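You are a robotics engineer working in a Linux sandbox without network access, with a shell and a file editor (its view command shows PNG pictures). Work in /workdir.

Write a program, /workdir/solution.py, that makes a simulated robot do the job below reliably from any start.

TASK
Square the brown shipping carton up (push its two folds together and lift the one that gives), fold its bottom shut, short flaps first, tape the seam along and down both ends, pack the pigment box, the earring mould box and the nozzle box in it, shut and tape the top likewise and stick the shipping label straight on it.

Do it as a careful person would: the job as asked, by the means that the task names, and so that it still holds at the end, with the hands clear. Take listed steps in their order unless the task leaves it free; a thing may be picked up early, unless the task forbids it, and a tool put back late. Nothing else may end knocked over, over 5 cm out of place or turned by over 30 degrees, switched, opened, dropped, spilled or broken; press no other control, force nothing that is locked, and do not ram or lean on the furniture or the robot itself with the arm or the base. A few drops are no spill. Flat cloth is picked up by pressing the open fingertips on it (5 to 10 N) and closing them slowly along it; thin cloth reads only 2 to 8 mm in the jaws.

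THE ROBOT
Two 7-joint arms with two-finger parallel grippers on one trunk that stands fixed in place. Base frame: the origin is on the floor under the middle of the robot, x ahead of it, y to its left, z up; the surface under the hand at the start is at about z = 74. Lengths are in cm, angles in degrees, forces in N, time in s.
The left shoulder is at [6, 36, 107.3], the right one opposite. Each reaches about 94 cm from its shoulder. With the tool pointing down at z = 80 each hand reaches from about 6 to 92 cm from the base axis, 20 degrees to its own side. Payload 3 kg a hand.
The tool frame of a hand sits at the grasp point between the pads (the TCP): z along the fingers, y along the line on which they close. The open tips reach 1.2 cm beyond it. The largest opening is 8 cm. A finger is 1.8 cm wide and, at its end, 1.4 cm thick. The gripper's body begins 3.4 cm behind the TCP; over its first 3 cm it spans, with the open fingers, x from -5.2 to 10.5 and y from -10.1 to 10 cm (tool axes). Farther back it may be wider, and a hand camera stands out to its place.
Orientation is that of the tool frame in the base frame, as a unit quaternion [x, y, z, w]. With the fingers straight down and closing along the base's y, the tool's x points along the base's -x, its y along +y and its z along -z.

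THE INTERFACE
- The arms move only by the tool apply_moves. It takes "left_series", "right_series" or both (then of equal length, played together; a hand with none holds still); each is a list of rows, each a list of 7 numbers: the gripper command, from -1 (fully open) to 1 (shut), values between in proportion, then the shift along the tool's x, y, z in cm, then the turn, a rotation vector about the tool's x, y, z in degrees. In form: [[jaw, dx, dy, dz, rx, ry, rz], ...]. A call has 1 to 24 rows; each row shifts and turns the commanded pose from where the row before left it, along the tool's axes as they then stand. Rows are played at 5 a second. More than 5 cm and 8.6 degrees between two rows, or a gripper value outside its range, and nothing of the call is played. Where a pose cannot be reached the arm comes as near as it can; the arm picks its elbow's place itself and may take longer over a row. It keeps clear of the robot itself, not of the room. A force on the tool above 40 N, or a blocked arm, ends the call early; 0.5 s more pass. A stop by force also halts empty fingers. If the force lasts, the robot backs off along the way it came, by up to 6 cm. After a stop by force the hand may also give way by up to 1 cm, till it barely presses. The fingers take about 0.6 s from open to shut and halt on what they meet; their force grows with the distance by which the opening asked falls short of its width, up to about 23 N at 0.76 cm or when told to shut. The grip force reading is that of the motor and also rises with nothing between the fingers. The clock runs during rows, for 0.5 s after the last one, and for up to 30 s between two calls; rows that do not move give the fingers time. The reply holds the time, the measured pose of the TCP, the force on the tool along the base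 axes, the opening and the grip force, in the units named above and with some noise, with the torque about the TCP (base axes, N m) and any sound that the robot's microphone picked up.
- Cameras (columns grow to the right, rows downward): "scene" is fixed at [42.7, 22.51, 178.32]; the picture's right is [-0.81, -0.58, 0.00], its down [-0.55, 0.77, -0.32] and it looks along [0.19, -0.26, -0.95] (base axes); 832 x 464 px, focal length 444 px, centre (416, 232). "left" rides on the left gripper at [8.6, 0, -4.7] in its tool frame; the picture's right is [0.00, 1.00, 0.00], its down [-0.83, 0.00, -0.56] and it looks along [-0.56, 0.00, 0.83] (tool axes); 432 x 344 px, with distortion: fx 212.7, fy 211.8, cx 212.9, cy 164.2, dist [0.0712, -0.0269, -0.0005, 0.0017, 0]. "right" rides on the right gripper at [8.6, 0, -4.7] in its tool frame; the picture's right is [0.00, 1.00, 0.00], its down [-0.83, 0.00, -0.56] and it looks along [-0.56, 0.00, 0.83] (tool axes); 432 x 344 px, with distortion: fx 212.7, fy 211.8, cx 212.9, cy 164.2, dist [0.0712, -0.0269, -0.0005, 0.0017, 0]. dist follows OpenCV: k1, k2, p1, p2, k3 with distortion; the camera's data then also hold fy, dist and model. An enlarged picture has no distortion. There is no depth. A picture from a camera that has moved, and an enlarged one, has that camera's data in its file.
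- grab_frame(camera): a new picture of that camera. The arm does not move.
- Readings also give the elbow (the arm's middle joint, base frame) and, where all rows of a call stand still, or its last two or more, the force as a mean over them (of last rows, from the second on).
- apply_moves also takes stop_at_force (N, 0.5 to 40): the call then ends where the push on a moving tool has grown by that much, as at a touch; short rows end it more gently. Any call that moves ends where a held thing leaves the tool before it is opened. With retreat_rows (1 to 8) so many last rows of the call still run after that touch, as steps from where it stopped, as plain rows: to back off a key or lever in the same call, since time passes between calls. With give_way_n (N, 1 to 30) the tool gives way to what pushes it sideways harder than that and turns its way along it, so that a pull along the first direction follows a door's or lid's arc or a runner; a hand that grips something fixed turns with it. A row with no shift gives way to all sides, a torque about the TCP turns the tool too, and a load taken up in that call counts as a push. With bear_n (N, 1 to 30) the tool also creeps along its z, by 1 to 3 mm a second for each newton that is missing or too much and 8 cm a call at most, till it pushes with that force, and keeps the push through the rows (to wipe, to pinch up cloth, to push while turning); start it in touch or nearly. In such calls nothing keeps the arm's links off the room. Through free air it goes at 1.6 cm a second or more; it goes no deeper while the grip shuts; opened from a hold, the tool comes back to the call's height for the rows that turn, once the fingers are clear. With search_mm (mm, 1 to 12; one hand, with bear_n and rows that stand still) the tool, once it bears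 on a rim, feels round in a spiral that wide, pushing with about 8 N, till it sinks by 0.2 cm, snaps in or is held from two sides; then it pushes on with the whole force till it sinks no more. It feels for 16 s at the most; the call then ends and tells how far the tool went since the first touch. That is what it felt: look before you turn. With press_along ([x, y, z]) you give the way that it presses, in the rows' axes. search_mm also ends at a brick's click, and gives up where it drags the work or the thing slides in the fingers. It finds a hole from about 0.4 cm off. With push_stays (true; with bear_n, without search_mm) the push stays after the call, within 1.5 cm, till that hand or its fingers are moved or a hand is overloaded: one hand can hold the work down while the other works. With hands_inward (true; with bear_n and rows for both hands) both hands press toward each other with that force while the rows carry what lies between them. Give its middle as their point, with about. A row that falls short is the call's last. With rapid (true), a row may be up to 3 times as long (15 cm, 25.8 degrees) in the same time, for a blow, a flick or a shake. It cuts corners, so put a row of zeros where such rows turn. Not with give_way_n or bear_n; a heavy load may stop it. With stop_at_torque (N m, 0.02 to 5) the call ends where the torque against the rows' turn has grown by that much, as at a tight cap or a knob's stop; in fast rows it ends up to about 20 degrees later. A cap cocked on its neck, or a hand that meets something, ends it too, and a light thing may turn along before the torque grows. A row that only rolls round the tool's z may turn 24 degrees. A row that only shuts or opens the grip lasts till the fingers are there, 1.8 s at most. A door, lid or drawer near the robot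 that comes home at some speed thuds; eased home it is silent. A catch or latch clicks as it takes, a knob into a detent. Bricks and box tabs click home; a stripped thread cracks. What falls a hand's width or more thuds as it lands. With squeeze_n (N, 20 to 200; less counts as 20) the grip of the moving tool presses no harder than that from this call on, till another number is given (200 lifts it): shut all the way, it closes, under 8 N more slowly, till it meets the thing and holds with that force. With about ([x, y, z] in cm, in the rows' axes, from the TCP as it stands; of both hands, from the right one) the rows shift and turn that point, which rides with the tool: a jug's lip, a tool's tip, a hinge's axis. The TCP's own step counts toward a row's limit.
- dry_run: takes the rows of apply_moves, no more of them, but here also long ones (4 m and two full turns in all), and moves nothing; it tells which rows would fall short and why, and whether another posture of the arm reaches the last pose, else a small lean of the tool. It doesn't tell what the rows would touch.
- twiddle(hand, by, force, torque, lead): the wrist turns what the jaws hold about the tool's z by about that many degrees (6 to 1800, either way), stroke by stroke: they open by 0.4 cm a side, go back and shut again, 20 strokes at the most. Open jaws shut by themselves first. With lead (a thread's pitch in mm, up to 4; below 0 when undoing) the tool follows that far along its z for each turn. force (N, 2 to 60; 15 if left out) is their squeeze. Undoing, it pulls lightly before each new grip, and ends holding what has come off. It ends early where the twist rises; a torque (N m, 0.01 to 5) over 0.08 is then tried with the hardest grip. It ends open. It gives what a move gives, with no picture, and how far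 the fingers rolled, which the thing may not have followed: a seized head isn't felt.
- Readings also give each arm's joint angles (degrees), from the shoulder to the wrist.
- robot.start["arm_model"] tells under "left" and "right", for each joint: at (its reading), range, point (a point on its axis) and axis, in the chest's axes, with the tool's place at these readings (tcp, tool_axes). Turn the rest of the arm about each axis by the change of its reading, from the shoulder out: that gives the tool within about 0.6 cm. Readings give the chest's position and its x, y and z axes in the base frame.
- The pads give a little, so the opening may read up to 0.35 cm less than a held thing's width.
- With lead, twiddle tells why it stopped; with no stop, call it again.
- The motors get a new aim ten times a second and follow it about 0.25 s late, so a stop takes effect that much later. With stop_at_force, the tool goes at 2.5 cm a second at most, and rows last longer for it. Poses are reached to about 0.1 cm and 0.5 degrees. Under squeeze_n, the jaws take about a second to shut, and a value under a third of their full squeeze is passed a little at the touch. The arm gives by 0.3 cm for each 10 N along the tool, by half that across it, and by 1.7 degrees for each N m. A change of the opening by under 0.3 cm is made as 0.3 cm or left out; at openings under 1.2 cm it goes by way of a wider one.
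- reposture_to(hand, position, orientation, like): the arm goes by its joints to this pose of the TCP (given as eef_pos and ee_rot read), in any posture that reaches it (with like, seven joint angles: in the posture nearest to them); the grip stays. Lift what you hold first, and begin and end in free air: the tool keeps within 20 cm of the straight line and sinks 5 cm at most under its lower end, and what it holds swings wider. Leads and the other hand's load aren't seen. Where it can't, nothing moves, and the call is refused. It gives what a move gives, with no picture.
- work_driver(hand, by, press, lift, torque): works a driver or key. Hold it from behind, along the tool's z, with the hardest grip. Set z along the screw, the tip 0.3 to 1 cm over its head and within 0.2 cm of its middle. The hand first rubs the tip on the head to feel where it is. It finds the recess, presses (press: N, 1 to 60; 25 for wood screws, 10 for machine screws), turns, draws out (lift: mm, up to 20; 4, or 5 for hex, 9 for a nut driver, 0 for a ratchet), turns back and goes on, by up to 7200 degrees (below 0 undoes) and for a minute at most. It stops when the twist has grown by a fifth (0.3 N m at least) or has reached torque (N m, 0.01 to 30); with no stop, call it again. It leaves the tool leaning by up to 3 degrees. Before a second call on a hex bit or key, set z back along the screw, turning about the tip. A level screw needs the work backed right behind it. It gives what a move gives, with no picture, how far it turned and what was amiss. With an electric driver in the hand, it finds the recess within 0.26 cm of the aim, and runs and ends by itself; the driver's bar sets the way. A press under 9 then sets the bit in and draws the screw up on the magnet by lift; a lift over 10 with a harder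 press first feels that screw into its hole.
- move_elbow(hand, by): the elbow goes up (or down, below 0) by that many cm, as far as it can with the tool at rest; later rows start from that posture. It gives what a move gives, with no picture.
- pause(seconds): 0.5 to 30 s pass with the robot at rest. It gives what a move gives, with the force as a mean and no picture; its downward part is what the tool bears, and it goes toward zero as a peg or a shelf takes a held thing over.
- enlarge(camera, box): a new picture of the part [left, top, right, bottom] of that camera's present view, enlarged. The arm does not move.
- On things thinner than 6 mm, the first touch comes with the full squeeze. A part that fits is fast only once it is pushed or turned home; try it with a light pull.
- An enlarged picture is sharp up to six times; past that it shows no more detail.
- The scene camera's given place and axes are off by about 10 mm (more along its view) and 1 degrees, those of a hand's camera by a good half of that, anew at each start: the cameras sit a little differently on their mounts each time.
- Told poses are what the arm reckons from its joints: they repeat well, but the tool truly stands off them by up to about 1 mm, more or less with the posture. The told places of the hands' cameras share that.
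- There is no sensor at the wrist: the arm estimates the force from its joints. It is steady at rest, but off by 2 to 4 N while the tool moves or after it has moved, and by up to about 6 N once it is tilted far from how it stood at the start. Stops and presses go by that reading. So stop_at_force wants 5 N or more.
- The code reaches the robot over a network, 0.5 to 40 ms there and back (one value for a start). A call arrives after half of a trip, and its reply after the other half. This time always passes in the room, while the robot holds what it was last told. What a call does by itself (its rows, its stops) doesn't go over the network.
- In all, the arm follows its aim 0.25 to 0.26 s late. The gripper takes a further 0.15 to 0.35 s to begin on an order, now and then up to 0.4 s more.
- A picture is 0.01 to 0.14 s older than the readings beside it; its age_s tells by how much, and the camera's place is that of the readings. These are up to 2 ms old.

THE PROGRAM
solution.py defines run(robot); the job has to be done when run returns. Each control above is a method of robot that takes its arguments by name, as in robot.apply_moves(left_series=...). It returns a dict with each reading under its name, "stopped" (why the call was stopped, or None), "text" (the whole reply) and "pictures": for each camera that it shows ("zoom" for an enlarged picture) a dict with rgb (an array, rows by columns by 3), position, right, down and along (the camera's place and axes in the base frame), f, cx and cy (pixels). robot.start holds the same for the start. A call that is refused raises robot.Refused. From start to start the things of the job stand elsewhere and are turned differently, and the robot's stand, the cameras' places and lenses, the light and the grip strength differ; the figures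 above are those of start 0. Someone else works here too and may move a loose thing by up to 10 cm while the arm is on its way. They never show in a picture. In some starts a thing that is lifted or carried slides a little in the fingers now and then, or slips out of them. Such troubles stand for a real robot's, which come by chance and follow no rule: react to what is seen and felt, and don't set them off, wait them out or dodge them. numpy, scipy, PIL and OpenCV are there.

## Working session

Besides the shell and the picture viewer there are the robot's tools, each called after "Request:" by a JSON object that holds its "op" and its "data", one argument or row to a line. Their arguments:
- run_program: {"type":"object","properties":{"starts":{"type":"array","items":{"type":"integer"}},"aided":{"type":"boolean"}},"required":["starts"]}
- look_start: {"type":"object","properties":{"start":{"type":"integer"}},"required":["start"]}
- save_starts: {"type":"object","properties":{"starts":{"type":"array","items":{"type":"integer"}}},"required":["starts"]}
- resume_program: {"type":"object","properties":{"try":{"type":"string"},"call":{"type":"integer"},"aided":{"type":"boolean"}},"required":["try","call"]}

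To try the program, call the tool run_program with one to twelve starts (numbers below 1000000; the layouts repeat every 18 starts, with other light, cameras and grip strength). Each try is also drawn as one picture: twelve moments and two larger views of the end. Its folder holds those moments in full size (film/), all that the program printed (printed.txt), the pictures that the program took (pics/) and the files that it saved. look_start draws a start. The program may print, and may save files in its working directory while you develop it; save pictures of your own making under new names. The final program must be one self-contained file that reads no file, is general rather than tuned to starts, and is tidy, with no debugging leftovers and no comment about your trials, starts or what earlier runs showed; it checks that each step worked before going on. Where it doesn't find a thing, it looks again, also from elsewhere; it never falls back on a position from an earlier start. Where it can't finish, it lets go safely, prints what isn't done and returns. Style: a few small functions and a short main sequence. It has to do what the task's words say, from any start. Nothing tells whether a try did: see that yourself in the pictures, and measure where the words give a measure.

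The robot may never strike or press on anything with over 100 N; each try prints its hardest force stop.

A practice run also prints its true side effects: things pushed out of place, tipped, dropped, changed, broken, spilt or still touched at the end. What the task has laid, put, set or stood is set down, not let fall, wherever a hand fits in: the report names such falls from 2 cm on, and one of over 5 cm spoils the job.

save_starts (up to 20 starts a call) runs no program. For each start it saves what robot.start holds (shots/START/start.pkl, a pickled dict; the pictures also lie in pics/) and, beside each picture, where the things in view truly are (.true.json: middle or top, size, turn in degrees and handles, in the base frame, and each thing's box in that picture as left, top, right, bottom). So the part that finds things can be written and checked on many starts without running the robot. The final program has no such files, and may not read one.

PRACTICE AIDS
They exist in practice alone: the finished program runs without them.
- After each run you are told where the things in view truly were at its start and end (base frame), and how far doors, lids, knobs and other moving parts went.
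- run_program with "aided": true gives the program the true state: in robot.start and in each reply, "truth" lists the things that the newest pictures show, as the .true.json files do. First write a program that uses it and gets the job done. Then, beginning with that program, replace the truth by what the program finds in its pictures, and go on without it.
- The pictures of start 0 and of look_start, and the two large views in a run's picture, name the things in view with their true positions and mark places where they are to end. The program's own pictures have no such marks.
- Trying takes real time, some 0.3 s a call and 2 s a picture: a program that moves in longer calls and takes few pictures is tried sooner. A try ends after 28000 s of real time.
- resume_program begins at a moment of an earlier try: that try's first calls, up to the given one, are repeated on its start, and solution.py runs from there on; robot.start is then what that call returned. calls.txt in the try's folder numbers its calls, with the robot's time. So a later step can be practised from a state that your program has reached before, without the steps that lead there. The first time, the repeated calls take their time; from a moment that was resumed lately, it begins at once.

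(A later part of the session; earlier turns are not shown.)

```bash
cd /workdir; cat src/70_pack.py src/90_main.py src/mk.sh; cat dev/from.sh dev/ed.py; ls dev; wc -l dev/*.py
```

```text
# ---------------------------------------------------------------------- packing and labelling

def grasps(box):
    """Ways (hand, pose) to take the box by one end; leaning over that end lets the other one hang low."""
    length, width, height = np.ptp(box.parts()[0], axis=0)
    for hand, side in itertools.product(HANDS[::-1], (box.axes[0], -box.axes[0])):
        toward_shoulder = unit(np.cross(Z, SHOULDER[hand] - box.at))
        for axes in [leaning(side, lean) for lean in (0, 15, 25)] + [turned(lean * toward_shoulder) @ leaning(side) for lean in (10, 20, 30)]:
            point = box.at + (length / 2 - 1.6) * side + (height - 0.65 - width / 2 * abs(axes[2, 1])) * Z
            yield hand, touching(point, axes, width + 2.2)


def in_hand(box, grasp):
    return (box.solids()[0] - grasp.at) @ grasp.axes


def plan_pick(bench, box, floor, spots=()):
    """Where the carton should stand for the box to be taken (here or on one of the spots), and the best grasp."""
    carton, things, options = bench.carton, bench.obstacles(), []
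    for spot in sorted([carton.at, *spots], key=lambda spot: np.linalg.norm(spot - carton.at)):
        place = np.r_[spot[:2], carton.place[2:]]
        cloud = bench.obstacles(*carton.solids(place), but=box)
        free = things.query(np.linspace(carton.at, spot, 5)[1:] + 2 * Z)[0].min() - 12 if any(spot - carton.at) else np.inf
        for hand, grasp in grasps(box):
            reach = min(spare_reach(arm, Pose(spot + ahead * carton.axes[0] + 15 * Z, leaning(X), 4))
                        for arm, ahead in ((hand, 4), ('right', -11))) - 1
            room = margin(cloud, **{hand: [shifted(grasp, up * Z) for up in (0, 4, 8, 16)]})
            twist = (attitude(hand, grasp)[1] - 25) / 5
            sinks = DEEPEST + 0.35 - floor - in_hand(box, grasp)[:, 2].mean() - box.parts()[0][:, 2].mean()
            options.append((max(np.ceil(sinks - 0.1), 2), min(free, reach, room, twist), place[:3], hand, grasp))
    return choose(sorted(options, key=lambda option: option[0]), lambda option: option[1], 0.7)[2:]


def take_box(bench, box, floor):
    """Move the carton out of the way if need be and grip the box; gives the hand and the box's corners in it."""
    arms = bench.arms
    bench.look(box, 'scene')
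    spots = [bench.first_middle + [dx, dy, 0] for dx in (-3, 1) for dy in range(-20, 21, 5)]
    bring(bench, plan_pick(bench, box, floor, spots)[0])
    hand, grasp = plan_pick(bench, box, floor)[1:]
    bench.park(*set(HANDS) - {hand})
    arms.travel(**{hand: shifted(grasp, 11 * Z)})
    bench.confirm(box, hand)
    grasp = min((pose for _, pose in grasps(box)), key=lambda pose: np.linalg.norm(pose.axes - grasp.axes))
    arms.move(**{hand: [shifted(grasp, 8 * Z), shifted(grasp, 2 * Z)]})
    arms.move(1, 1, **{hand: grasp})
    require(arms.grip(hand, 0, squeeze_n=20) > 2, f'the {box.name} is not in the fingers')
    return hand, in_hand(box, grasp)


def lower_into(bench, hand, corners, end, floor):
    """Set the held box, whose corners are given in the tool frame, down against one end of the carton."""
    arms, carton = bench.arms, bench.carton
    ahead, low = min(LONG / 2 + corners[:, 0].min(), 3.8), max(DEEPEST, floor + corners[:, 2].max())

    def inside(short, up):
        return Pose(carton.at + end * (ahead - short) * carton.axes[0] + up * Z, leaning(-end * carton.axes[0]), 0)
    arms.travel(**{hand: inside(1, 30)})
    bench.look(carton, *CAMERAS)
    require(arms.pose(hand).gap > 2, 'the box has slipped out')
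    arms.move(3, **{hand: [inside(1, 26), inside(1, 11)]})
    arms.move(0.7, 2, **{hand: [inside(0, 9), inside(0, low)]})
    arms.grip(hand, arms.pose(hand).gap + 1.2)
    arms.move(2, 1, **{hand: [inside(0.5, 24)._replace(gap=arms.aim[hand].gap)]})


def seen_inside(bench, box, camera):
    view, carton = bench.view(camera, box), bench.carton
    floor = carton.at + np.mgrid[-9:10, -6:7, 4:5].T[0] @ carton.axes
    return np.nansum(view.sample(box.colour, view.project(floor))) > 8


def pack(bench, name, end, floor):
    """Put the box at the near (-1) or far (1) end of the carton, on something that high."""
    box = next(box for box in bench.boxes if box.name == name)
    bench.park(*HANDS)
    if not seen_inside(bench, box, 'scene'):
        hand, corners = take_box(bench, box, floor)
        lower_into(bench, hand, corners, end, floor)
        require(seen_inside(bench, box, hand), f'the {name} is not seen in the carton')
    bench.watch()
    bench.boxes.remove(box)


def label_hand(tip, toward, pitch, gap, swing, roll=0):
    """The jaws on both faces of a label that points that way and down, with the wrist swung aside."""
    axes = frame(cos(pitch) * toward - sin(pitch) * Z, np.cross(Z, toward))
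    return touching(tip - 0.6 * abs(sin(swing)) * axes[:, 2], axes @ turned(swing * Y) @ turned(roll * Z), gap)


def bend_left_wrist(arms, pose):
    """Go to a pose in free air with the wrist bent sideways, so that the tool can lie flat."""
    arms.reposture('left', pose, [15, 10, 15, 120, -65 * np.sign(left_bend(pose)), 50, -20])


def label_spot(carton, way, ahead, up):
    """A point over the left flap, from the middle of the label, which is laid away from the robot (1) or toward it."""
    return rim(carton) + np.array([way * (ahead - 2.5), 3.5, CARD / 2 + up]) @ carton.axes


def take_label(bench):
    """Pinch the end that overhangs the feeder and peel the label off, in a grip in which it can be laid, too."""
    arms, carton, cloud = bench.arms, bench.carton, bench.obstacles(but=bench.feeder)
    bench.find(bench.feeder)
    label = Thing('label', 'white', cuboid(*LABEL, 7.55, 7.45), bench.feeder.place - 4 * bench.feeder.axes[0])

    def at(ahead, up, gap, *grip):
        return label_hand(label.at + (ahead - 3.4) * label.axes[0] + (7.5 + up) * Z, label.axes[0], 50, gap, *grip)

    def room(option):
        way, swing = option
        taking, laying = at(0, 0, 3, swing), label_hand(label_spot(carton, way, -3, 2), way * carton.axes[0], 50, 0, swing)
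        distance = np.linalg.norm(wrist_of(taking) - SHOULDER['left'])
        return min(distance - 32, (abs(left_bend(taking)) - 35) / 5, margin(cloud, left=[taking, laying]) - 1)
    way, swing = choose([(1, 0), (1, -15), (1, 15), (1, -30), (1, 30), (-1, 55)], room)
    grip = swing, 0 if left_bend(at(0, 0, 3, swing)) > 0 else 180
    bend_left_wrist(arms, at(10, 25, 3.2, *grip))
    arms.move(hold=1, left=at(1, 12, 3.2, *grip))
    require(bench.look(label, 'left', within=3), 'the label is not seen on the feeder')
    arms.move(2, left=[at(-2, 4, 3.2, *grip), at(-2, 0.4, 3.2, *grip)])
    arms.move(0.6, 2, left=[at(0.3, 0.2, 3.2, *grip), at(0.6, 1.2, 2, *grip)])
    arms.grip('left', 0, squeeze_n=200)
    arms.move(0.5, left=[at(0.3, 3, 0, *grip), at(1, 6, 0, *grip), at(3, 14, 0, *grip)])
    arms.move(left=at(4, 18, 0, *grip))
    arms.reposture('left', bench.parked('left')._replace(gap=0), UPRIGHT)
    require(not bench.look(label, 'scene', within=1), 'the label stayed on the feeder')
    bench.label_grip, bench.waiting_gap['left'] = (way, grip), 0


def stick_label(bench):
    """Lay the label along the left flap; the right hand holds it while the left lets go, and dabs it down."""
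    arms, carton, (way, grip) = bench.arms, bench.carton, bench.label_grip

    def giver(ahead, up, pitch, gap=0):
        return label_hand(label_spot(carton, way, ahead, up), way * carton.axes[0], pitch, gap, *grip)

    def presser(ahead, up, back=0):
        axes = leaning(heading(carton.place[2] - 90 + 55 * way), 28)
        return touching(label_spot(carton, way, ahead, up), axes, 8, TIP + [0.9, 4.7 * way, back])
    bench.watch()
    arms.move(right=viewpoint(rim(carton), -carton.axes[1], 45, 40))
    bend_left_wrist(arms, giver(-1.6, 22, 35))
    arms.move(hold=1, left=giver(-1.6, 8, 35))
    bench.confirm(carton, 'right', 'scene')
    arms.move(0.6, 2, left=[giver(-1.6, 5.7, 35), giver(-2.4, 4.2, 40), giver(-2.9, 2.7, 45), giver(-3.2, 1.7, 50)])
    arms.move(right=[shifted(presser(4, 0, 12), -10 * carton.axes[1]), presser(4, 0, 6), presser(4, 0, 2)])
    arms.move(0.5, 2, right=presser(4, -0.6))
    arms.grip('left', 1.3)
    bench.waiting_gap['left'] = 8
    arms.move(0.5, left=[giver(-5, 2.1, 50, 1.3), giver(-8, 4.2, 50, 1.3)])
    arms.move(left=[shifted(giver(-8, up, 50, 1.3), aside * carton.axes[1]) for aside, up in ((14, 7), (20, 16))])
    arms.move(0.6, right=[presser(ahead, up) for ahead in np.linspace(4, -4, 7) for up in (0.8, -0.5, -0.5, 0.8)])


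def check_label(bench):
    carton, (way, _) = bench.carton, bench.label_grip
    bench.watch()
    label = Thing('label', 'white', cuboid(*LABEL, 10.55, 10.45), [*label_spot(carton, way, 0, 0)[:2], carton.place[2]])
    require(bench.look(label, *CAMERAS, within=4), 'the label is not seen on the carton')
    require(abs(label.place[2] - carton.place[2]) < 6, 'the label is not straight')


# ----------------------------------------------------------------------------------- the job

def let_go(bench):
    """Back off, open the fingers and take the hands away."""
    arms = bench.arms
    arms.settle(*HANDS)
    for action in (lambda: arms.move(1, **{hand: shifted(pose, -2 * pose.axes[:, 2]) for hand, pose in arms.aim.items()}),
                   lambda: bench.park(*HANDS)):
        try:
            action()
        except Exception as trouble:
            print('While backing off:', trouble)


def attempt(bench, title, step, *arguments):
    for number in range(TRIES):
        try:
            if number and step is not survey:
                bench.watch()
            step(bench, *arguments)
            return True
        except Exception as trouble:
            print(f'Trying to {title}: {trouble}')
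            let_go(bench)
    return False


def shutting(end):
    return [(f'open the long {end} flaps out', spread_long_flaps)] * (end == 'bottom') + [
        (f'fold the far {end} flap', fold_short_flap, 'far'), (f'fold the near {end} flap', fold_short_flap, 'near'),
        (f'fold the long {end} flaps', fold_long_flaps), (f'tape the {end}', tape_seam),
        ('put the tape gun back', put_gun_back)]


STEPS = [('find the things', survey), ('square the carton up', square_up), ('stand it up', stand_on_top_flaps),
         ('turn it lengthwise', bring_to_work_place), *shutting('bottom'), ('turn it over', turn_over),
         ('open the long top flaps out', spread_long_flaps), ('pack the pigment box', pack, 'pigment box', -1, 0.8),
         ('pack the earring mould box', pack, 'earring mould box', 1, 0.8), ('pack the nozzle box', pack, 'nozzle box', -1, 4.3),
         ('bring the carton back', bring_to_work_place), *shutting('top'),
         ('take the label', take_label), ('stick the label on', stick_label), ('see it sit straight', check_label)]


def run(robot):
    bench = Bench(robot)
    undone = list(itertools.dropwhile(lambda step: attempt(bench, *step), STEPS))
    bench.waiting_gap['left'] = 8
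    let_go(bench)
    print('Not done: ' + ', '.join(step[0] for step in undone) if undone else 'Done.')
#!/bin/bash
# mk.sh            : final build
# mk.sh 'python'   : dev build with hooks and that line appended
cd /workdir/src; cat [0-9]*.py > ../solution.py
if [ $# -gt 0 ]; then cat ../dev/hook.py >> ../solution.py; echo "$1" >> ../solution.py; fi
python3 -m py_compile ../solution.py && wc -l ../solution.py; python3 -m pyflakes ../solution.py 2>/dev/null | grep -v "unused\|redefinition" | head
#!/bin/bash
# from.sh RUN STEP [extra python]: dev build that resumes at that step
f=$(ls -d /workdir/runs/$1*)/state$(printf %02d $2).json
/workdir/src/mk.sh "TRIES=4; DEV.update(first=$2, state=$(sed s/null/None/g $f)); $3"; echo "resume $(basename $(dirname $f)) call $(python3 -c "import json;print(json.load(open('$f'))['call'])")"
def sub(p,a,b):
    p='/workdir/'+(p if '/' in p else 'src/'+[f for f in __import__('os').listdir('/workdir/src') if f.startswith(p)][0])
    s=open(p).read(); assert s.count(a)==1,(p,a,s.count(a)); open(p,'w').write(s.replace(a,b))
W.pkl
c1.py
e1.py
e10.py
e11.py
e12.py
e13.py
e14.py
e15.py
e16.py
e17.py
e18.py
e19.py
e2.py
e20.py
e21.py
e22.py
e23.py
e24.py
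e25.py
e3.py
e4.py
e5.py
e6.py
e7.py
e8.py
e9.py
ed.py
f1.py
fake.py
from.sh
g1.py
ghost.py
gunlib.py
hook.py
ikstudy.py
kin.py
l1.py
lay2.py
layouts.py
lays.py
lib.py
log.txt
mk.sh
mont.py
off.py
p1.py
plan.py
st2.py
st3.py
st4.py
st5.py
steps.py
sum.py
t1.py
tc.py
tc2.py
tc3.py
tc4.py
tf.py
tg.py
tg2.py
tk.py
tl.py
tl2.py
tl3.py
tl4.py
tl5.py
tl6.py
tl7.py
tp.py
tq.py
tv.py
tv2.py
tv3.py
tv4.py
tw.py
tw2.py
tw3.py
tw4.py
v1.py
vt.py
wall.py
x1.py
    52 dev/c1.py
    17 dev/e1.py
    17 dev/e10.py
    24 dev/e11.py
    12 dev/e12.py
    16 dev/e13.py
    24 dev/e14.py
    19 dev/e15.py
    25 dev/e16.py
    14 dev/e17.py
     6 dev/e18.py
    12 dev/e19.py
    13 dev/e2.py
    30 dev/e20.py
    28 dev/e21.py
    19 dev/e22.py
     7 dev/e23.py
    19 dev/e24.py
     5 dev/e25.py
    27 dev/e3.py
    27 dev/e4.py
    18 dev/e5.py
    26 dev/e6.py
     6 dev/e7.py
    13 dev/e8.py
    33 dev/e9.py
     3 dev/ed.py
    41 dev/f1.py
    65 dev/fake.py
    22 dev/g1.py
   117 dev/ghost.py
    14 dev/gunlib.py
   100 dev/hook.py
    33 dev/ikstudy.py
    30 dev/kin.py
    23 dev/l1.py
     6 dev/lay2.py
     9 dev/layouts.py
    14 dev/lays.py
   125 dev/lib.py
    12 dev/mont.py
    23 dev/off.py
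    18 dev/p1.py
    18 dev/plan.py
    28 dev/st2.py
    32 dev/st3.py
    12 dev/st4.py
    46 dev/st5.py
    81 dev/steps.py
    27 dev/sum.py
    16 dev/t1.py
    14 dev/tc.py
    14 dev/tc2.py
    11 dev/tc3.py
    21 dev/tc4.py
    14 dev/tf.py
    16 dev/tg.py
    18 dev/tg2.py
    16 dev/tk.py
    24 dev/tl.py
    21 dev/tl2.py
    25 dev/tl3.py
    15 dev/tl4.py
    17 dev/tl5.py
    13 dev/tl6.py
    23 dev/tl7.py
    24 dev/tp.py
    24 dev/tq.py
    27 dev/tv.py
    23 dev/tv2.py
    27 dev/tv3.py
    23 dev/tv4.py
    30 dev/tw.py
    15 dev/tw2.py
    14 dev/tw3.py
    31 dev/tw4.py
    19 dev/v1.py
    30 dev/vt.py
     8 dev/wall.py
    14 dev/x1.py
  1995 total
```

```bash
cd /workdir; cat dev/ghost.py dev/hook.py dev/sum.py; cat dev/kin.py; cat dev/layouts.py
```

```text
"""kinematic stand-in for the whole program: python3 ghost.py [layouts]; vision is stubbed with the expected places"""
import sys, glob, pickle, inspect, numpy as np, os
from scipy.spatial.transform import Rotation as Rot
from scipy.spatial import cKDTree
from kin import ARM
from layouts import truth
np.set_printoptions(precision=1, suppress=True, linewidth=200)
def grid(lo, hi, d=1.1): return np.stack(np.meshgrid(*[np.linspace(a, b, max(2, int((b - a) / d) + 1)) for a, b in zip(lo, hi)]), -1).reshape(-1, 3)
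def shell(lo, hi):
    g = grid(lo, hi); return g[(np.isclose(g, lo) | np.isclose(g, hi)).any(1)]
BODY = np.vstack([shell((-2.3, -10.1, -10.5), (2.3, 10.1, -3.4)), shell((-5.2, -1.8, -8.1), (-2.9, 1.8, -4.7)), shell((7.2, -1.8, -8.7), (10.8, 1.8, -5.1)), shell((2, -1.5, -10), (7.2, 1.5, -8))] +
                 [np.array([[4.6 * np.cos(a), 4.6 * np.sin(a), z] for a in np.arange(0, 6.28, .3)]) for z in np.arange(-26, -10, 1.3)])
FING = grid((-.9, 0, -3.4), (.9, 1.5, 1.2), .9)
def body(p, R, gap): return p + np.vstack([BODY, FING + [0, gap / 2, 0], -(FING + [0, gap / 2, 0]) * [1, 1, -1]]) @ R.T
def links(h, q):
    pts = ARM[h].fk(q)[2]
    return np.vstack([np.linspace(pts[1], pts[3], 6), np.linspace(pts[3], pts[5], 10)]), np.array([7] * 6 + [6.5] * 3 + [5.5] * 7)
class Fake:
    class Refused(Exception): pass
    def __init__(s, k):
        st = pickle.load(open(f'/workdir/shots/{k}/start.pkl', 'rb'))
        s.q = {h: np.array(st[h + '_joint angles']) for h in ARM}; s.aim = {h: ARM[h].fk(s.q[h])[:2] for h in ARM}; s.at = dict(s.aim); s.jaw = {h: -1 for h in ARM}
        s.text = ''; s.start = dict(st, **s.reply()); s.notes = {}; s.step = 0; s.calls = 0; s.things = None; s.rows = 0
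    def reply(s):
        r = dict(text=s.text + '\nheard: rip', stopped=None, time_s=0, pictures={}); s.text = ''
        for h in ARM:
            p, R = s.at[h]; r.update({h + '_eef_pos': p, h + '_ee_rot': Rot.from_matrix(R).as_quat(), h + '_ft_force': np.zeros(3), h + '_finger_gap': max(2.2, 4 * (1 - s.jaw[h])), h + '_joint angles': s.q[h], h + '_elbow': ARM[h].fk(s.q[h])[2][3]})
        return r
    def note(s, kind, value, more=''):
        key = (s.step, s.where, kind)
        if key not in s.notes or value < s.notes[key][0]: s.notes[key] = value, more
    def check(s, moved):
        B = {h: body(*s.at[h], 4 * (1 - s.jaw[h])) for h in ARM}; L = {h: links(h, s.q[h]) for h in ARM}
        if np.linalg.norm(s.at['left'][0] - s.at['right'][0]) < 55:
            d = cKDTree(B['left']).query(B['right'], distance_upper_bound=4)[0].min()
            if d < 1.8: s.note('HANDS', d)
            d = min(min((np.linalg.norm(B[a][::3, None] - L[b][0], axis=2) - L[b][1]).min() for a, b in (('left', 'right'), ('right', 'left'))), (np.linalg.norm(L['left'][0][:, None] - L['right'][0], axis=2) - L['left'][1][:, None] - L['right'][1]).min())
            if d < 1.5: s.note('links', d)
        for h in moved:
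            m = np.minimum(s.q[h] - ARM[h].lim[:, 0], ARM[h].lim[:, 1] - s.q[h])
            if m.min() < 3 and not s.retiring: s.note(f'limit {h[0]}{m.argmin() + 1}', m.min())
            d = min((np.linalg.norm(B[h][:, :2] - [0, 0], axis=1) - 12).min(), (np.linalg.norm(L[h][0][:, :2] - [0, 0], axis=1) - 12 - L[h][1]).min())
            if d < -4: s.note('trunk ' + h[0], d)
            d = (L[h][0][:, 2] - L[h][1]).min() - 74
            if d < 6: s.note('low ' + h[0], d)
            if B[h][:, 2].min() < 102 and s.things:
                for name, tree in s.things():
                    d = tree.query(B[h], distance_upper_bound=2)[0].min()
                    if d < 0.9: s.note(f'{h[0]}~{name}', d)
    def here(s):
        f = sys._getframe(2); s.retiring = False
        while f.f_code.co_name in ('play', 'move', '<genexpr>', 'roll', 'rise', 'travel', 'retire', 'reposture', 'grip', 'stand_back', 'park'): 
            s.retiring |= f.f_code.co_name == 'retire'; f = f.f_back
        s.where = f'{f.f_code.co_name}:{f.f_lineno}' + ('' if f.f_code.co_name != 'watch' else f'<{f.f_back.f_code.co_name}'); s.calls += 1
    def apply_moves(s, left_series=None, right_series=None, **kw):
        ser = {h: v for h, v in (('left', left_series), ('right', right_series)) if v is not None}; s.here()
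        for i in range(len(next(iter(ser.values())))):
            moved = []; s.rows += 1
            for h, rows in ser.items():
                r = rows[i]; p, R = s.aim[h]; s.jaw[h] = r[0]
                assert np.linalg.norm(r[1:4]) < 5.01 and np.linalg.norm(r[4:]) < 8.61, r
                if np.abs(r[1:]).max() < 1e-6: continue
                s.aim[h] = s.at[h] = p + R @ r[1:4], R @ Rot.from_rotvec(r[4:], degrees=True).as_matrix(); moved.append(h)
                s.q[h], e = ARM[h].ik(*s.aim[h], s.q[h], iters=25)
                if e > 0.012 and s.retiring:
                    s.aim[h] = s.at[h] = ARM[h].fk(s.q[h])[:2]; s.text += f'{h} hand out of reach'; pass
                elif e > 0.012: s.note('SHORT ' + h[0], -30 * e, s.q[h].round().astype(int))
            if moved: s.check(moved)
            if s.text: break
        return s.reply()
    def reposture_to(s, hand, position, orientation, like=None):
        s.here(); s.aim[hand] = s.at[hand] = np.array(position), Rot.from_quat(orientation).as_matrix(); rng = np.random.default_rng(0); best = []
        for k in range(12):
            q, e = ARM[hand].ik(*s.aim[hand], np.array(like) + rng.normal(size=7) * 12 * k, iters=80, centre=0.01); best.append((e > 0.003, np.linalg.norm(q - like), q, e))
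            if e < 0.003 and (k == 0 or k > 5): break
        bad, _, q, e = min(best, key=lambda b: b[:2])
        if bad: s.note('REFUSED ' + hand[0], -30 * e)
        if np.abs(q - like)[:6].max() > 90: s.note('odd ' + hand[0], 0, q.round().astype(int))
        s.q[hand] = q; s.check([hand]); return s.reply()
    def pause(s, seconds): return s.reply()
def one(k, T=None, last=99, patch=None):
    ns = {}; exec(compile(''.join(open(f).read() for f in sorted(glob.glob('/workdir/src/[0-9]*.py'))), 'solution', 'exec'), ns); f = Fake(k % 18); T = T or truth(k)
    b = ns['Bench'](f); seen = set(); info = []
    if 'label feeder' not in T:
        l = T['shipping label']; T['label feeder'] = dict(centre=np.array(l['centre']) + 3.6 * ns['heading'](l['yaw'] + 90), yaw=l['yaw'])
    def locate(thing, views, expected=None, within=0, **kw):
        if expected is not None: thing.place = expected.copy()
        elif thing.name not in seen and thing.name != 'label':
            t = T[{'tape gun': 'red tape gun'}.get(thing.name, thing.name)]; thing.place[:3] = *t['centre'][:2], t['yaw'] + 90 * (thing.name == 'label feeder'); seen.add(thing.name)
        return within != 1
    def require(ok, why):
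        if not ok and 'could not get' in why: raise ns['Trouble'](why)
        if not ok and 'tape' not in why and 'roller' not in why: f.note('REQUIRE ' + why, 0)
    ns['Bench'].view = lambda *a: None
    ns.update(locate=locate, require=require, search=lambda t, v, g, *a: g, mount_errors=lambda *a: b.errors, seen_inside=lambda b, box, cam: cam != 'scene', fit=lambda v, c, s, start, sp: (start, 1))
    if patch: patch(ns)
    cache = {}
    def things():
        out = []
        for t in (b.gun, b.feeder, *b.boxes):
            if t.name not in seen or (t is b.gun and 'tape' in title) or t.name in title or (t is b.feeder and 'take the label' in title): continue
            if t.name not in cache:
                S = t.solids() + ([b.gun.at + p @ b.gun.axes for p in (ns['disc'](3.7, 0.9, 5.4, 0, 5.6), ns['block']((8, -6.4, 0), (15.4, -1, 5.8)))] if t is b.gun else [])
                if t is b.feeder: S = [t.at + ns['block']((-4.8, -5.9, 0), (5.25, 5.9, 7.5)) @ t.axes, t.at + ns['block']((-8.7, -3, 7.4), (0, 3, 7.5)) @ t.axes]
                cache[t.name] = ns['point_cloud'](S)
            out.append((t.name[:4], cache[t.name]))
        return out
    f.things = things
    for f.step, (title, step, *args) in enumerate(ns['STEPS'][:last]):
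        step(b, *args); p = b.carton.place[:3].round().astype(int).tolist()
        if not info or info[-1][1] != p: info.append((f.step, p))
    out = [f'== {k} calls {f.calls} rows {f.rows} ' + ' '.join(f'{i}:{p}' for i, p in info).replace(', ', ',')]; by = {}
    for (i, where, kind), (v, more) in f.notes.items(): by.setdefault((i, where), []).append(f'{kind} {v:.1f} {more}'.strip())
    return '\n'.join(out + [f'   {i} {where}: ' + '; '.join(x) for (i, where), x in by.items()])
if __name__ == '__main__':
    from multiprocessing import Pool
    for text in Pool(2).imap(one, [int(a) for a in sys.argv[1:]] or range(18)): print(text, flush=True)


# ---- dev hooks
import pickle, os, time, traceback
np.set_printoptions(precision=2, suppress=True, linewidth=220)
DEV = dict(truth={}, n=0, calls=0, stop=None, first=0, state=None, tries=2)
_print = print
def log(*a): _print(*a, file=open('log.txt', 'a'))
def print(*a): _print(*a); log(*a)
class Spy:
    def __init__(self, r): self._r = r; DEV['calls'] = (DEV['state'] or {}).get('call', 0); self.start = r.start; self.Refused = r.Refused
    def __getattr__(self, name):
        f = getattr(self._r, name)
        def call(**k):
            r = f(**k); DEV['calls'] += 1
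            for t in r.get('truth', []): DEV['truth'][t['name'].replace('brown shipping ', '')] = t
            if name in ('apply_moves', 'reposture_to'):
                import inspect
                where = [f'{x.function}:{x.lineno}' for x in inspect.stack(0)[1:6] if x.function not in ('play', 'move', '<genexpr>', 'call', 'roll')][0]
                F = ' '.join(f"{h[0]}{np.round(r[h + '_ft_force']).astype(int)}" for h in HANDS if np.linalg.norm(r[h + '_ft_force']) > 4.5)
                odd = [l[:230] for l in r['text'].split('\n') if 'heard' in l or 'reach' in l or 'stopped' in l.lower() or 'held back' in l]
                big = max(np.linalg.norm(r[h + '_ft_force']) for h in HANDS) > 27
                if 'lay_tape' in where or 'gun' in where or 'measure' in where or 'tape_seam' in where: F = F if big else ''
                if F or odd and odd != ['heard: rip'] and odd != ['heard: rip, rip']: log('   .', DEV['calls'], where, F, *odd)
                _print(DEV['calls'], where, *[' '.join('%d' % x for x in r[h + '_joint angles']) + ' |' for h in HANDS], file=open('joints.txt', 'a'))
                if DEV.get('grip') is not None and 'lay_tape' in where:
                    p = Rotation.from_quat(r['right_ee_rot']).as_matrix(); g = DEV['grip']; c = DEV['bench'].carton; w = np.array(r['right_eef_pos']) + p @ (g.at + g.axes @ ROLLER) - rim(c) - .18 * Z
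                    log('     roller', DEV['calls'], c.axes @ w, 'F', np.round(c.axes @ r['right_ft_force'], 1))
            return r
        return call
def overlay(view, solids):
    im = np.clip(view.rgb * 150, 0, 255).astype(np.uint8); im[~view.known] //= 2
    d = [view.project(s) for s in solids]; w, n = outline(d)
    for p in w @ np.vstack(d):
        if abs(p).max() < 5000: cv2.circle(im, tuple(np.int32(np.round(p))), 0, (0, 0, 255), -1)
    if im.shape[1] > 500:
        c = np.clip(np.vstack(d).mean(0), [216, 172], [616, 292]).astype(int); im = im[c[1] - 172:c[1] + 172, c[0] - 216:c[0] + 216]
    return im[..., ::-1]
_fit = fit
def fit(views, colour, shapes, start, spread):
    v, q = _fit(views, colour, shapes, start, spread); DEV.setdefault('q', []).append(q); return v, q
def true_place(thing):
    T = DEV['truth']
    if thing.name == 'carton':
        c = T.get('carton')
        if not c: return None
        if thing.parts is lying_carton: return np.array([*c['centre'][:2], c['yaw']])
        n = heading(c['yaw'] + 90); p = np.array(c['centre'])
        return min((np.array([*(p + sg * 7.18 * n)[:2], c['yaw']]) for sg in (1, -1)), key=lambda a: np.linalg.norm(a[:2] - thing.place[:2]))
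    t = T.get({'tape gun': 'red tape gun', 'label': 'shipping label'}.get(thing.name, thing.name))
    return t and np.array([*t['centre'][:2], t['yaw']])
_locate = locate
def locate(thing, views, **k):
    DEV['q'] = []; ok = _locate(thing, views, **k); DEV['n'] += 1; t = true_place(thing)
    e = '' if t is None else np.r_[thing.place[:2] - t[:2], (thing.place[2] - t[2] + 45) % 90 - 45]
    ang = ' '.join(f"{''.join(w[0] for w in n.split()[1:]).upper()}={x['now']:.0f}" for n, x in sorted(DEV['truth'].items()) if 'now' in x and n.startswith('carton') and abs(x['now']) > 3 and abs(x['now'] - 90) > 2.5) if thing.name == 'carton' else ''
    log('  L%d' % DEV['n'], thing.name[:7], 'q%.2f' % max(DEV['q']), np.round(thing.place).astype(int), 'err', e, ang)
    cv2.imwrite('L%03d.jpg' % DEV['n'], np.hstack([overlay(v, thing.solids()) for v in views]))
    return ok
_measure_grip = measure_grip
def measure_grip(bench):
    views = []; old = bench.view
    bench.view = lambda *a: views.append(old(*a)) or views[-1]
    try: g = _measure_grip(bench)
    finally: del bench.view
    p = bench.arms.pose('right'); DEV['n'] += 1
    cv2.imwrite('L%03d.jpg' % DEV['n'], np.hstack([overlay(v, [p.at + (g.at + x @ g.axes.T) @ p.axes.T for x in [gun_handle(-4.05)]]) for v in views]))
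    t = DEV['truth'].get('red tape gun'); tr = ''
    if t and 'handles' in t:
        cen = p.axes.T @ (np.array(t['centre']) - p.at); d = cen - p.axes.T @ (np.array(t['handles'][0]) - p.at); a = unit(d * [1, 0, 1]); tr = cen + 14.15 * a - 5.05 * Y
    log('  L%d grip q%.2f roller' % (DEV['n'], DEV['q'][-1]), g.at + g.axes @ ROLLER, 'true', tr); DEV['grip'] = g
    return g
_seen = seen_inside
def seen_inside(bench, box, camera):
    ns = np.nansum; got = []
    np.nansum = lambda a: got.append(ns(a)) or got[-1]
    try: r = _seen(bench, box, camera)
    finally: np.nansum = ns
    log('  inside', box.name[:7], camera, '%.1f' % got[-1]); return r
def dump(bench):
    return dict(label=bench.label_grip, whites={k: v.tolist() for k, v in bench.whites.items()}, errors={k: np.round(v, 3).tolist() for k, v in bench.errors.items()}, first=np.round(bench.first_middle, 2).tolist(), model=bench.carton.parts.__name__, home=None if bench.gun_home is None else bench.gun_home.tolist(),
                places={t.name: np.round(t.place, 2).tolist() for t in (bench.carton, bench.gun, bench.feeder, *bench.boxes)})
def load(bench, st):
    bench.errors = {k: np.array(v) for k, v in st['errors'].items()}; bench.first_middle = np.array(st['first']); bench.carton.parts = globals()[st['model']]
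    bench.label_grip = st.get('label'); bench.waiting_gap['left'] = 0 if bench.label_grip else 8; bench.whites = {k: np.array(v) for k, v in st.get('whites', {}).items()}
    bench.gun_home = None if st.get('home') is None else np.array(st['home'])
    bench.boxes = [b for b in bench.boxes if b.name in st['places']]
    for t in (bench.carton, bench.gun, bench.feeder, *bench.boxes): t.place = np.array(st['places'][t.name])
def run(robot):
    import json
    bench = Bench(Spy(robot))
    DEV['bench'] = bench
    if DEV['state']: load(bench, DEV['state'])
    for i, (title, step, *args) in list(enumerate(STEPS))[DEV['first']:DEV['stop']]:
        log('==', i, title, 'call', DEV['calls'], 't %.0f' % bench.arms.readings['time_s'])
        if i: json.dump(dict(dump(bench), call=DEV['calls']), open('state%02d.json' % i, 'w'))
        if not attempt(bench, title, step, *args): print('FAILED', title); break
    else:
        json.dump(dict(dump(bench), call=DEV['calls']), open('state%02d.json' % (i + 1), 'w')); print('FINISHED', DEV['calls'])
    if DEV['stop'] is None: let_go(bench)
"""sum.py RUNPREFIX... : the notable lines of the logs"""
import sys, glob, re
for pre in sys.argv[1:]:
  for f in sorted(glob.glob(f'/workdir/runs/{pre}*/log.txt')):
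    print('#####', f.split('/')[-2]); head = ''; places = []
    for l in open(f):
        l = l.rstrip(); show = False
        if l.startswith('=='): head = l; continue
        if l.startswith('     roller'): continue
        m = re.match(r'  L\d+ (.*?) q([\d.]+) (\[.*?\]) err (\[.*?\])?', l)
        if m:
            e = [float(x) for x in m[4][1:-1].split()] if m[4] else [0, 0, 0]
            show = (float(m[2]) < 0.6 and not (m[1] == 'label' and float(m[2]) < .3)) or (max(map(abs, e[:2])) > (1.2 if 'label f' in l else 0.6) or abs(e[2]) > 3.5) and not re.match(r'  L[12] ', l) and float(m[2]) > .3
            if m[1] == 'carton':
                p = [int(x) for x in m[3][1:-1].split()][:3]
                if not places or max(abs(a - b) for a, b in zip(p, places[-1][1])) > 3: places.append((head.split()[1], p))
        elif ' grip q' in l:
            a, b = [[float(x) for x in t.split()] for t in re.findall(r'\[(.*?)\]', l)] + [[0, 0, 0]] * ('true [' not in l); show = max(abs(x - y) for x, y in zip(a, b)) > .5 or float(re.search(r'q([\d.]+)', l)[1]) < .6
        elif l.startswith('   .'):
            F = [sum(float(x) ** 2 for x in t.split()) ** .5 for t in re.findall(r'[lr]\[(.*?)\]', l)]
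            show = max(F, default=0) > 19 or 'stopped' in l or 'thud' in l or 'held back' in l or ('reach' in l and 'travel:' not in l) or 'crack' in l
        elif l.startswith('  inside'): show = 2 < float(l.split()[-1]) < 16
        else: show = True
        if show:
            if head and head != globals().get('shown'): print(head); shown = head
            print(re.sub(r' out of reach, approached as far as the arm can: row \d+|\(1 is at the shoulder\)|\(the readings are from after the stop\)|; the commanded.*', '', l)[:210])
    print('carton', ' '.join(f'{s}:{p}' for s, p in places).replace(', ', ','))
import pickle, numpy as np
from scipy.spatial.transform import Rotation as Rot
_s = pickle.load(open('/workdir/shots/0/start.pkl', 'rb'))
class Arm:
    def __init__(s, model, chest):
        s.at = np.array(model['at']); s.lim = np.array(model['range']); s.pt = np.array(model['point']) + chest
        s.ax = np.array(model['axis']); s.ax /= np.linalg.norm(s.ax, axis=1)[:, None]
        s.tcp = np.array(model['tcp']) + chest; s.R = Rot.from_matrix(np.array(model['tool_axes']).T).as_matrix()
        s.K = [np.array([[0, -a[2], a[1]], [a[2], 0, -a[0]], [-a[1], a[0], 0]]) for a in s.ax]; s.K2 = [k @ k for k in s.K]
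    def fk(s, q):
        R, t = np.eye(3), np.zeros(3); pts, axs = [], []
        for i, d in enumerate(np.radians(q - s.at)):
            pts.append(R @ s.pt[i] + t); axs.append(R @ s.ax[i])
            Q = np.eye(3) + np.sin(d) * s.K[i] + (1 - np.cos(d)) * s.K2[i]
            t = t + R @ (s.pt[i] - Q @ s.pt[i]); R = R @ Q
        return R @ s.tcp + t, R @ s.R, np.array(pts), np.array(axs)
    def ik(s, p, R, q, iters=60, centre=0.05):
        q = np.array(q, float); mid = s.lim.mean(1); half = (s.lim[:, 1] - s.lim[:, 0]) / 2
        for it in range(iters):
            a, A, pts, axs = s.fk(q)
            e = np.r_[(p - a) / 30, Rot.from_matrix(R @ A.T).as_rotvec()]
            if np.linalg.norm(e) < 1e-3 and it > 3: break
            J = np.vstack([np.cross(axs, a - pts).T / 30, axs.T])
            Ji = J.T @ np.linalg.inv(J @ J.T + 1e-3 * np.eye(6))
            n = (q - mid) / half
            dq = Ji @ e + (np.eye(7) - Ji @ J) @ (-centre * n ** 5 * 4)
            q = np.clip(q + np.degrees(dq * min(1, 0.4 / np.abs(dq).max())), s.lim[:, 0] + 1, s.lim[:, 1] - 1)
        return q, np.linalg.norm(e)
    def margin(s, q): return np.minimum(q - s.lim[:, 0], s.lim[:, 1] - q).min()
ARM = {h: Arm(_s['arm_model'][h], np.array(_s['chest position'])) for h in ('left', 'right')}
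import json,numpy as np
def truth(k):
    T={}
    for cam in ('scene','left','right'):
        d=json.load(open(f'/workdir/shots/{k}/pics/000_{cam}.true.json'))
        for t in (d if isinstance(d,list) else d.get('things',d)): T[t['name'].replace('brown shipping ','')]=t
    if 'carton' not in T:
        i=T['carton inside']; y=np.radians(i['yaw']); T['carton']=dict(centre=[i['top'][0]-4.4*np.sin(y),i['top'][1]+4.4*np.cos(y),74.2],yaw=i['yaw'])
    return T
```

```bash
cd /workdir; python3 dev/sum.py 084 | cut -c1-220; nproc; free -g
```

```text
##### 084_start1
== 7 fold the long bottom flaps call 152 t 262
   . 162 push:902 l[-5  2 14] r[-2 -5 22]
== 8 tape the bottom call 171 t 301
   . 200 lay_tape:1025  heard: rip stopped in row 6 (right hand): the force on the tool passed its limit at 54 N 
Trying to tape the bottom: a move was stopped: stopped in row 6 (right hand): the force on the tool passed its limit at 54 N 
   . 246 lay_tape:1025 l[-1  0 23] r[20 -7 19] heard: rip
   . 247 lay_tape:1026  stopped in row 14 (right hand): the force on the tool passed its limit at 44 N 
   . 250 travel:263  stopped in row 12 (left hand): the arm was blocked
   . 251 reposture:269  stopped (left hand): the arm was blocked
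   . 252 lay_gun_down:966  heard: snap stopped in row 15 (left hand): the arm was blocked (hand on the other arm)
Trying to tape the bottom: a move was stopped: stopped in row 14 (right hand): the force on the tool passed its limit at 44 N 
   . 253 <lambda>:1233  stopped in row 1 (left hand): the arm was blocked (hand on the other arm)
While backing off: a move was stopped: stopped in row 1 (left hand): the arm was blocked (hand on the other arm)
   . 254 travel:263  heard: thud, thud stopped in row 2 (left hand): the arm was blocked (forearm on something outside)
   . 255 reposture:269  stopped (left hand): the arm was blocked (forearm on something outside)
   . 256 reposture:269  stopped (left hand): the arm was blocked (forearm on something outside)
   . 257 travel:263  stopped in row 2 (left hand): the arm was blocked (forearm on something outside)
Trying to tape the bottom: it found no way there; nothing moved
   . 259 travel:263  stopped in row 3 (left hand): the arm was blocked
FAILED tape the bottom
carton 0:[37,-16,-72] 1:[40,-29,-73] 2:[39,-29,-86] 2:[44,-22,90] 3:[44,-22,35] 7:[44,-23,25]
##### 084_start10
== 1 square the carton up call 34 t 44
   . 41 square_up:703 l[-10  16   3] r[10 -9 -1]
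== 8 tape the bottom call 173 t 308
   . 193 lay_tape:1014  left hand (row 4: the arm is stretched; short by 0.5 cm and 0.0 degrees)
   . 198 lay_gun_down:966  heard: thud stopped in row 22 (right hand): the held thing left the tool
Trying to tape the bottom: a hand could not get where it had to
   . 228 lay_tape:1014  left hand (row 4: the arm is stretched; short by 0.5 cm and 0.0 degrees)
Trying to tape the bottom: a hand could not get where it had to
   . 265 lay_tape:1014  left hand (row 4: the arm is stretched; short by 0.5 cm and 0.0 degrees)
Trying to tape the bottom: a hand could not get where it had to
FAILED tape the bottom
carton 0:[50,-32,-54] 1:[56,-35,-54] 2:[54,-35,-80] 2:[53,-36,90] 3:[54,-36,6] 7:[54,-36,11]
##### 084_start3
== 2 stand it up call 56 t 92
   . 67 flip:767 l[-1  6  2] r[ 3 -6 -4] stopped in row 5 (left hand): the force on the tool passed its limit at 40 N 
Trying to stand it up: a move was stopped: stopped in row 5 (left hand): the force on the tool passed its limit at 40 N 
  L11 carton q0.32 [ 64 -27 -88  91] err [10.06  0.86  2.78]
  L12 carton q0.55 [ 64 -33  -1  99] err [10.31 -4.25  0.16]
   . 84 travel:263  stopped in row 2 (left hand): the arm was blocked (arm near the other arm)
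Trying to stand it up: a move was stopped: stopped in row 2 (left hand): the arm was blocked (arm near the other arm)
  L13 carton q0.26 [ 64 -33  -1  99] err [10.31 -4.25  0.16]
  L14 carton q0.55 [ 64 -33  -1  99] err [10.31 -4.25  0.15]
   . 101 travel:263  stopped in row 2 (left hand): the arm was blocked (arm near the other arm)
Trying to stand it up: a move was stopped: stopped in row 2 (left hand): the arm was blocked (arm near the other arm)
FAILED stand it up
carton 0:[61,-22,-88] 1:[64,-28,-88] 2:[64,-33,-1]
2
               total        used        free      shared  buff/cache   available
Mem:               3           0           3           0           0           3
Swap:              0           0           0
```

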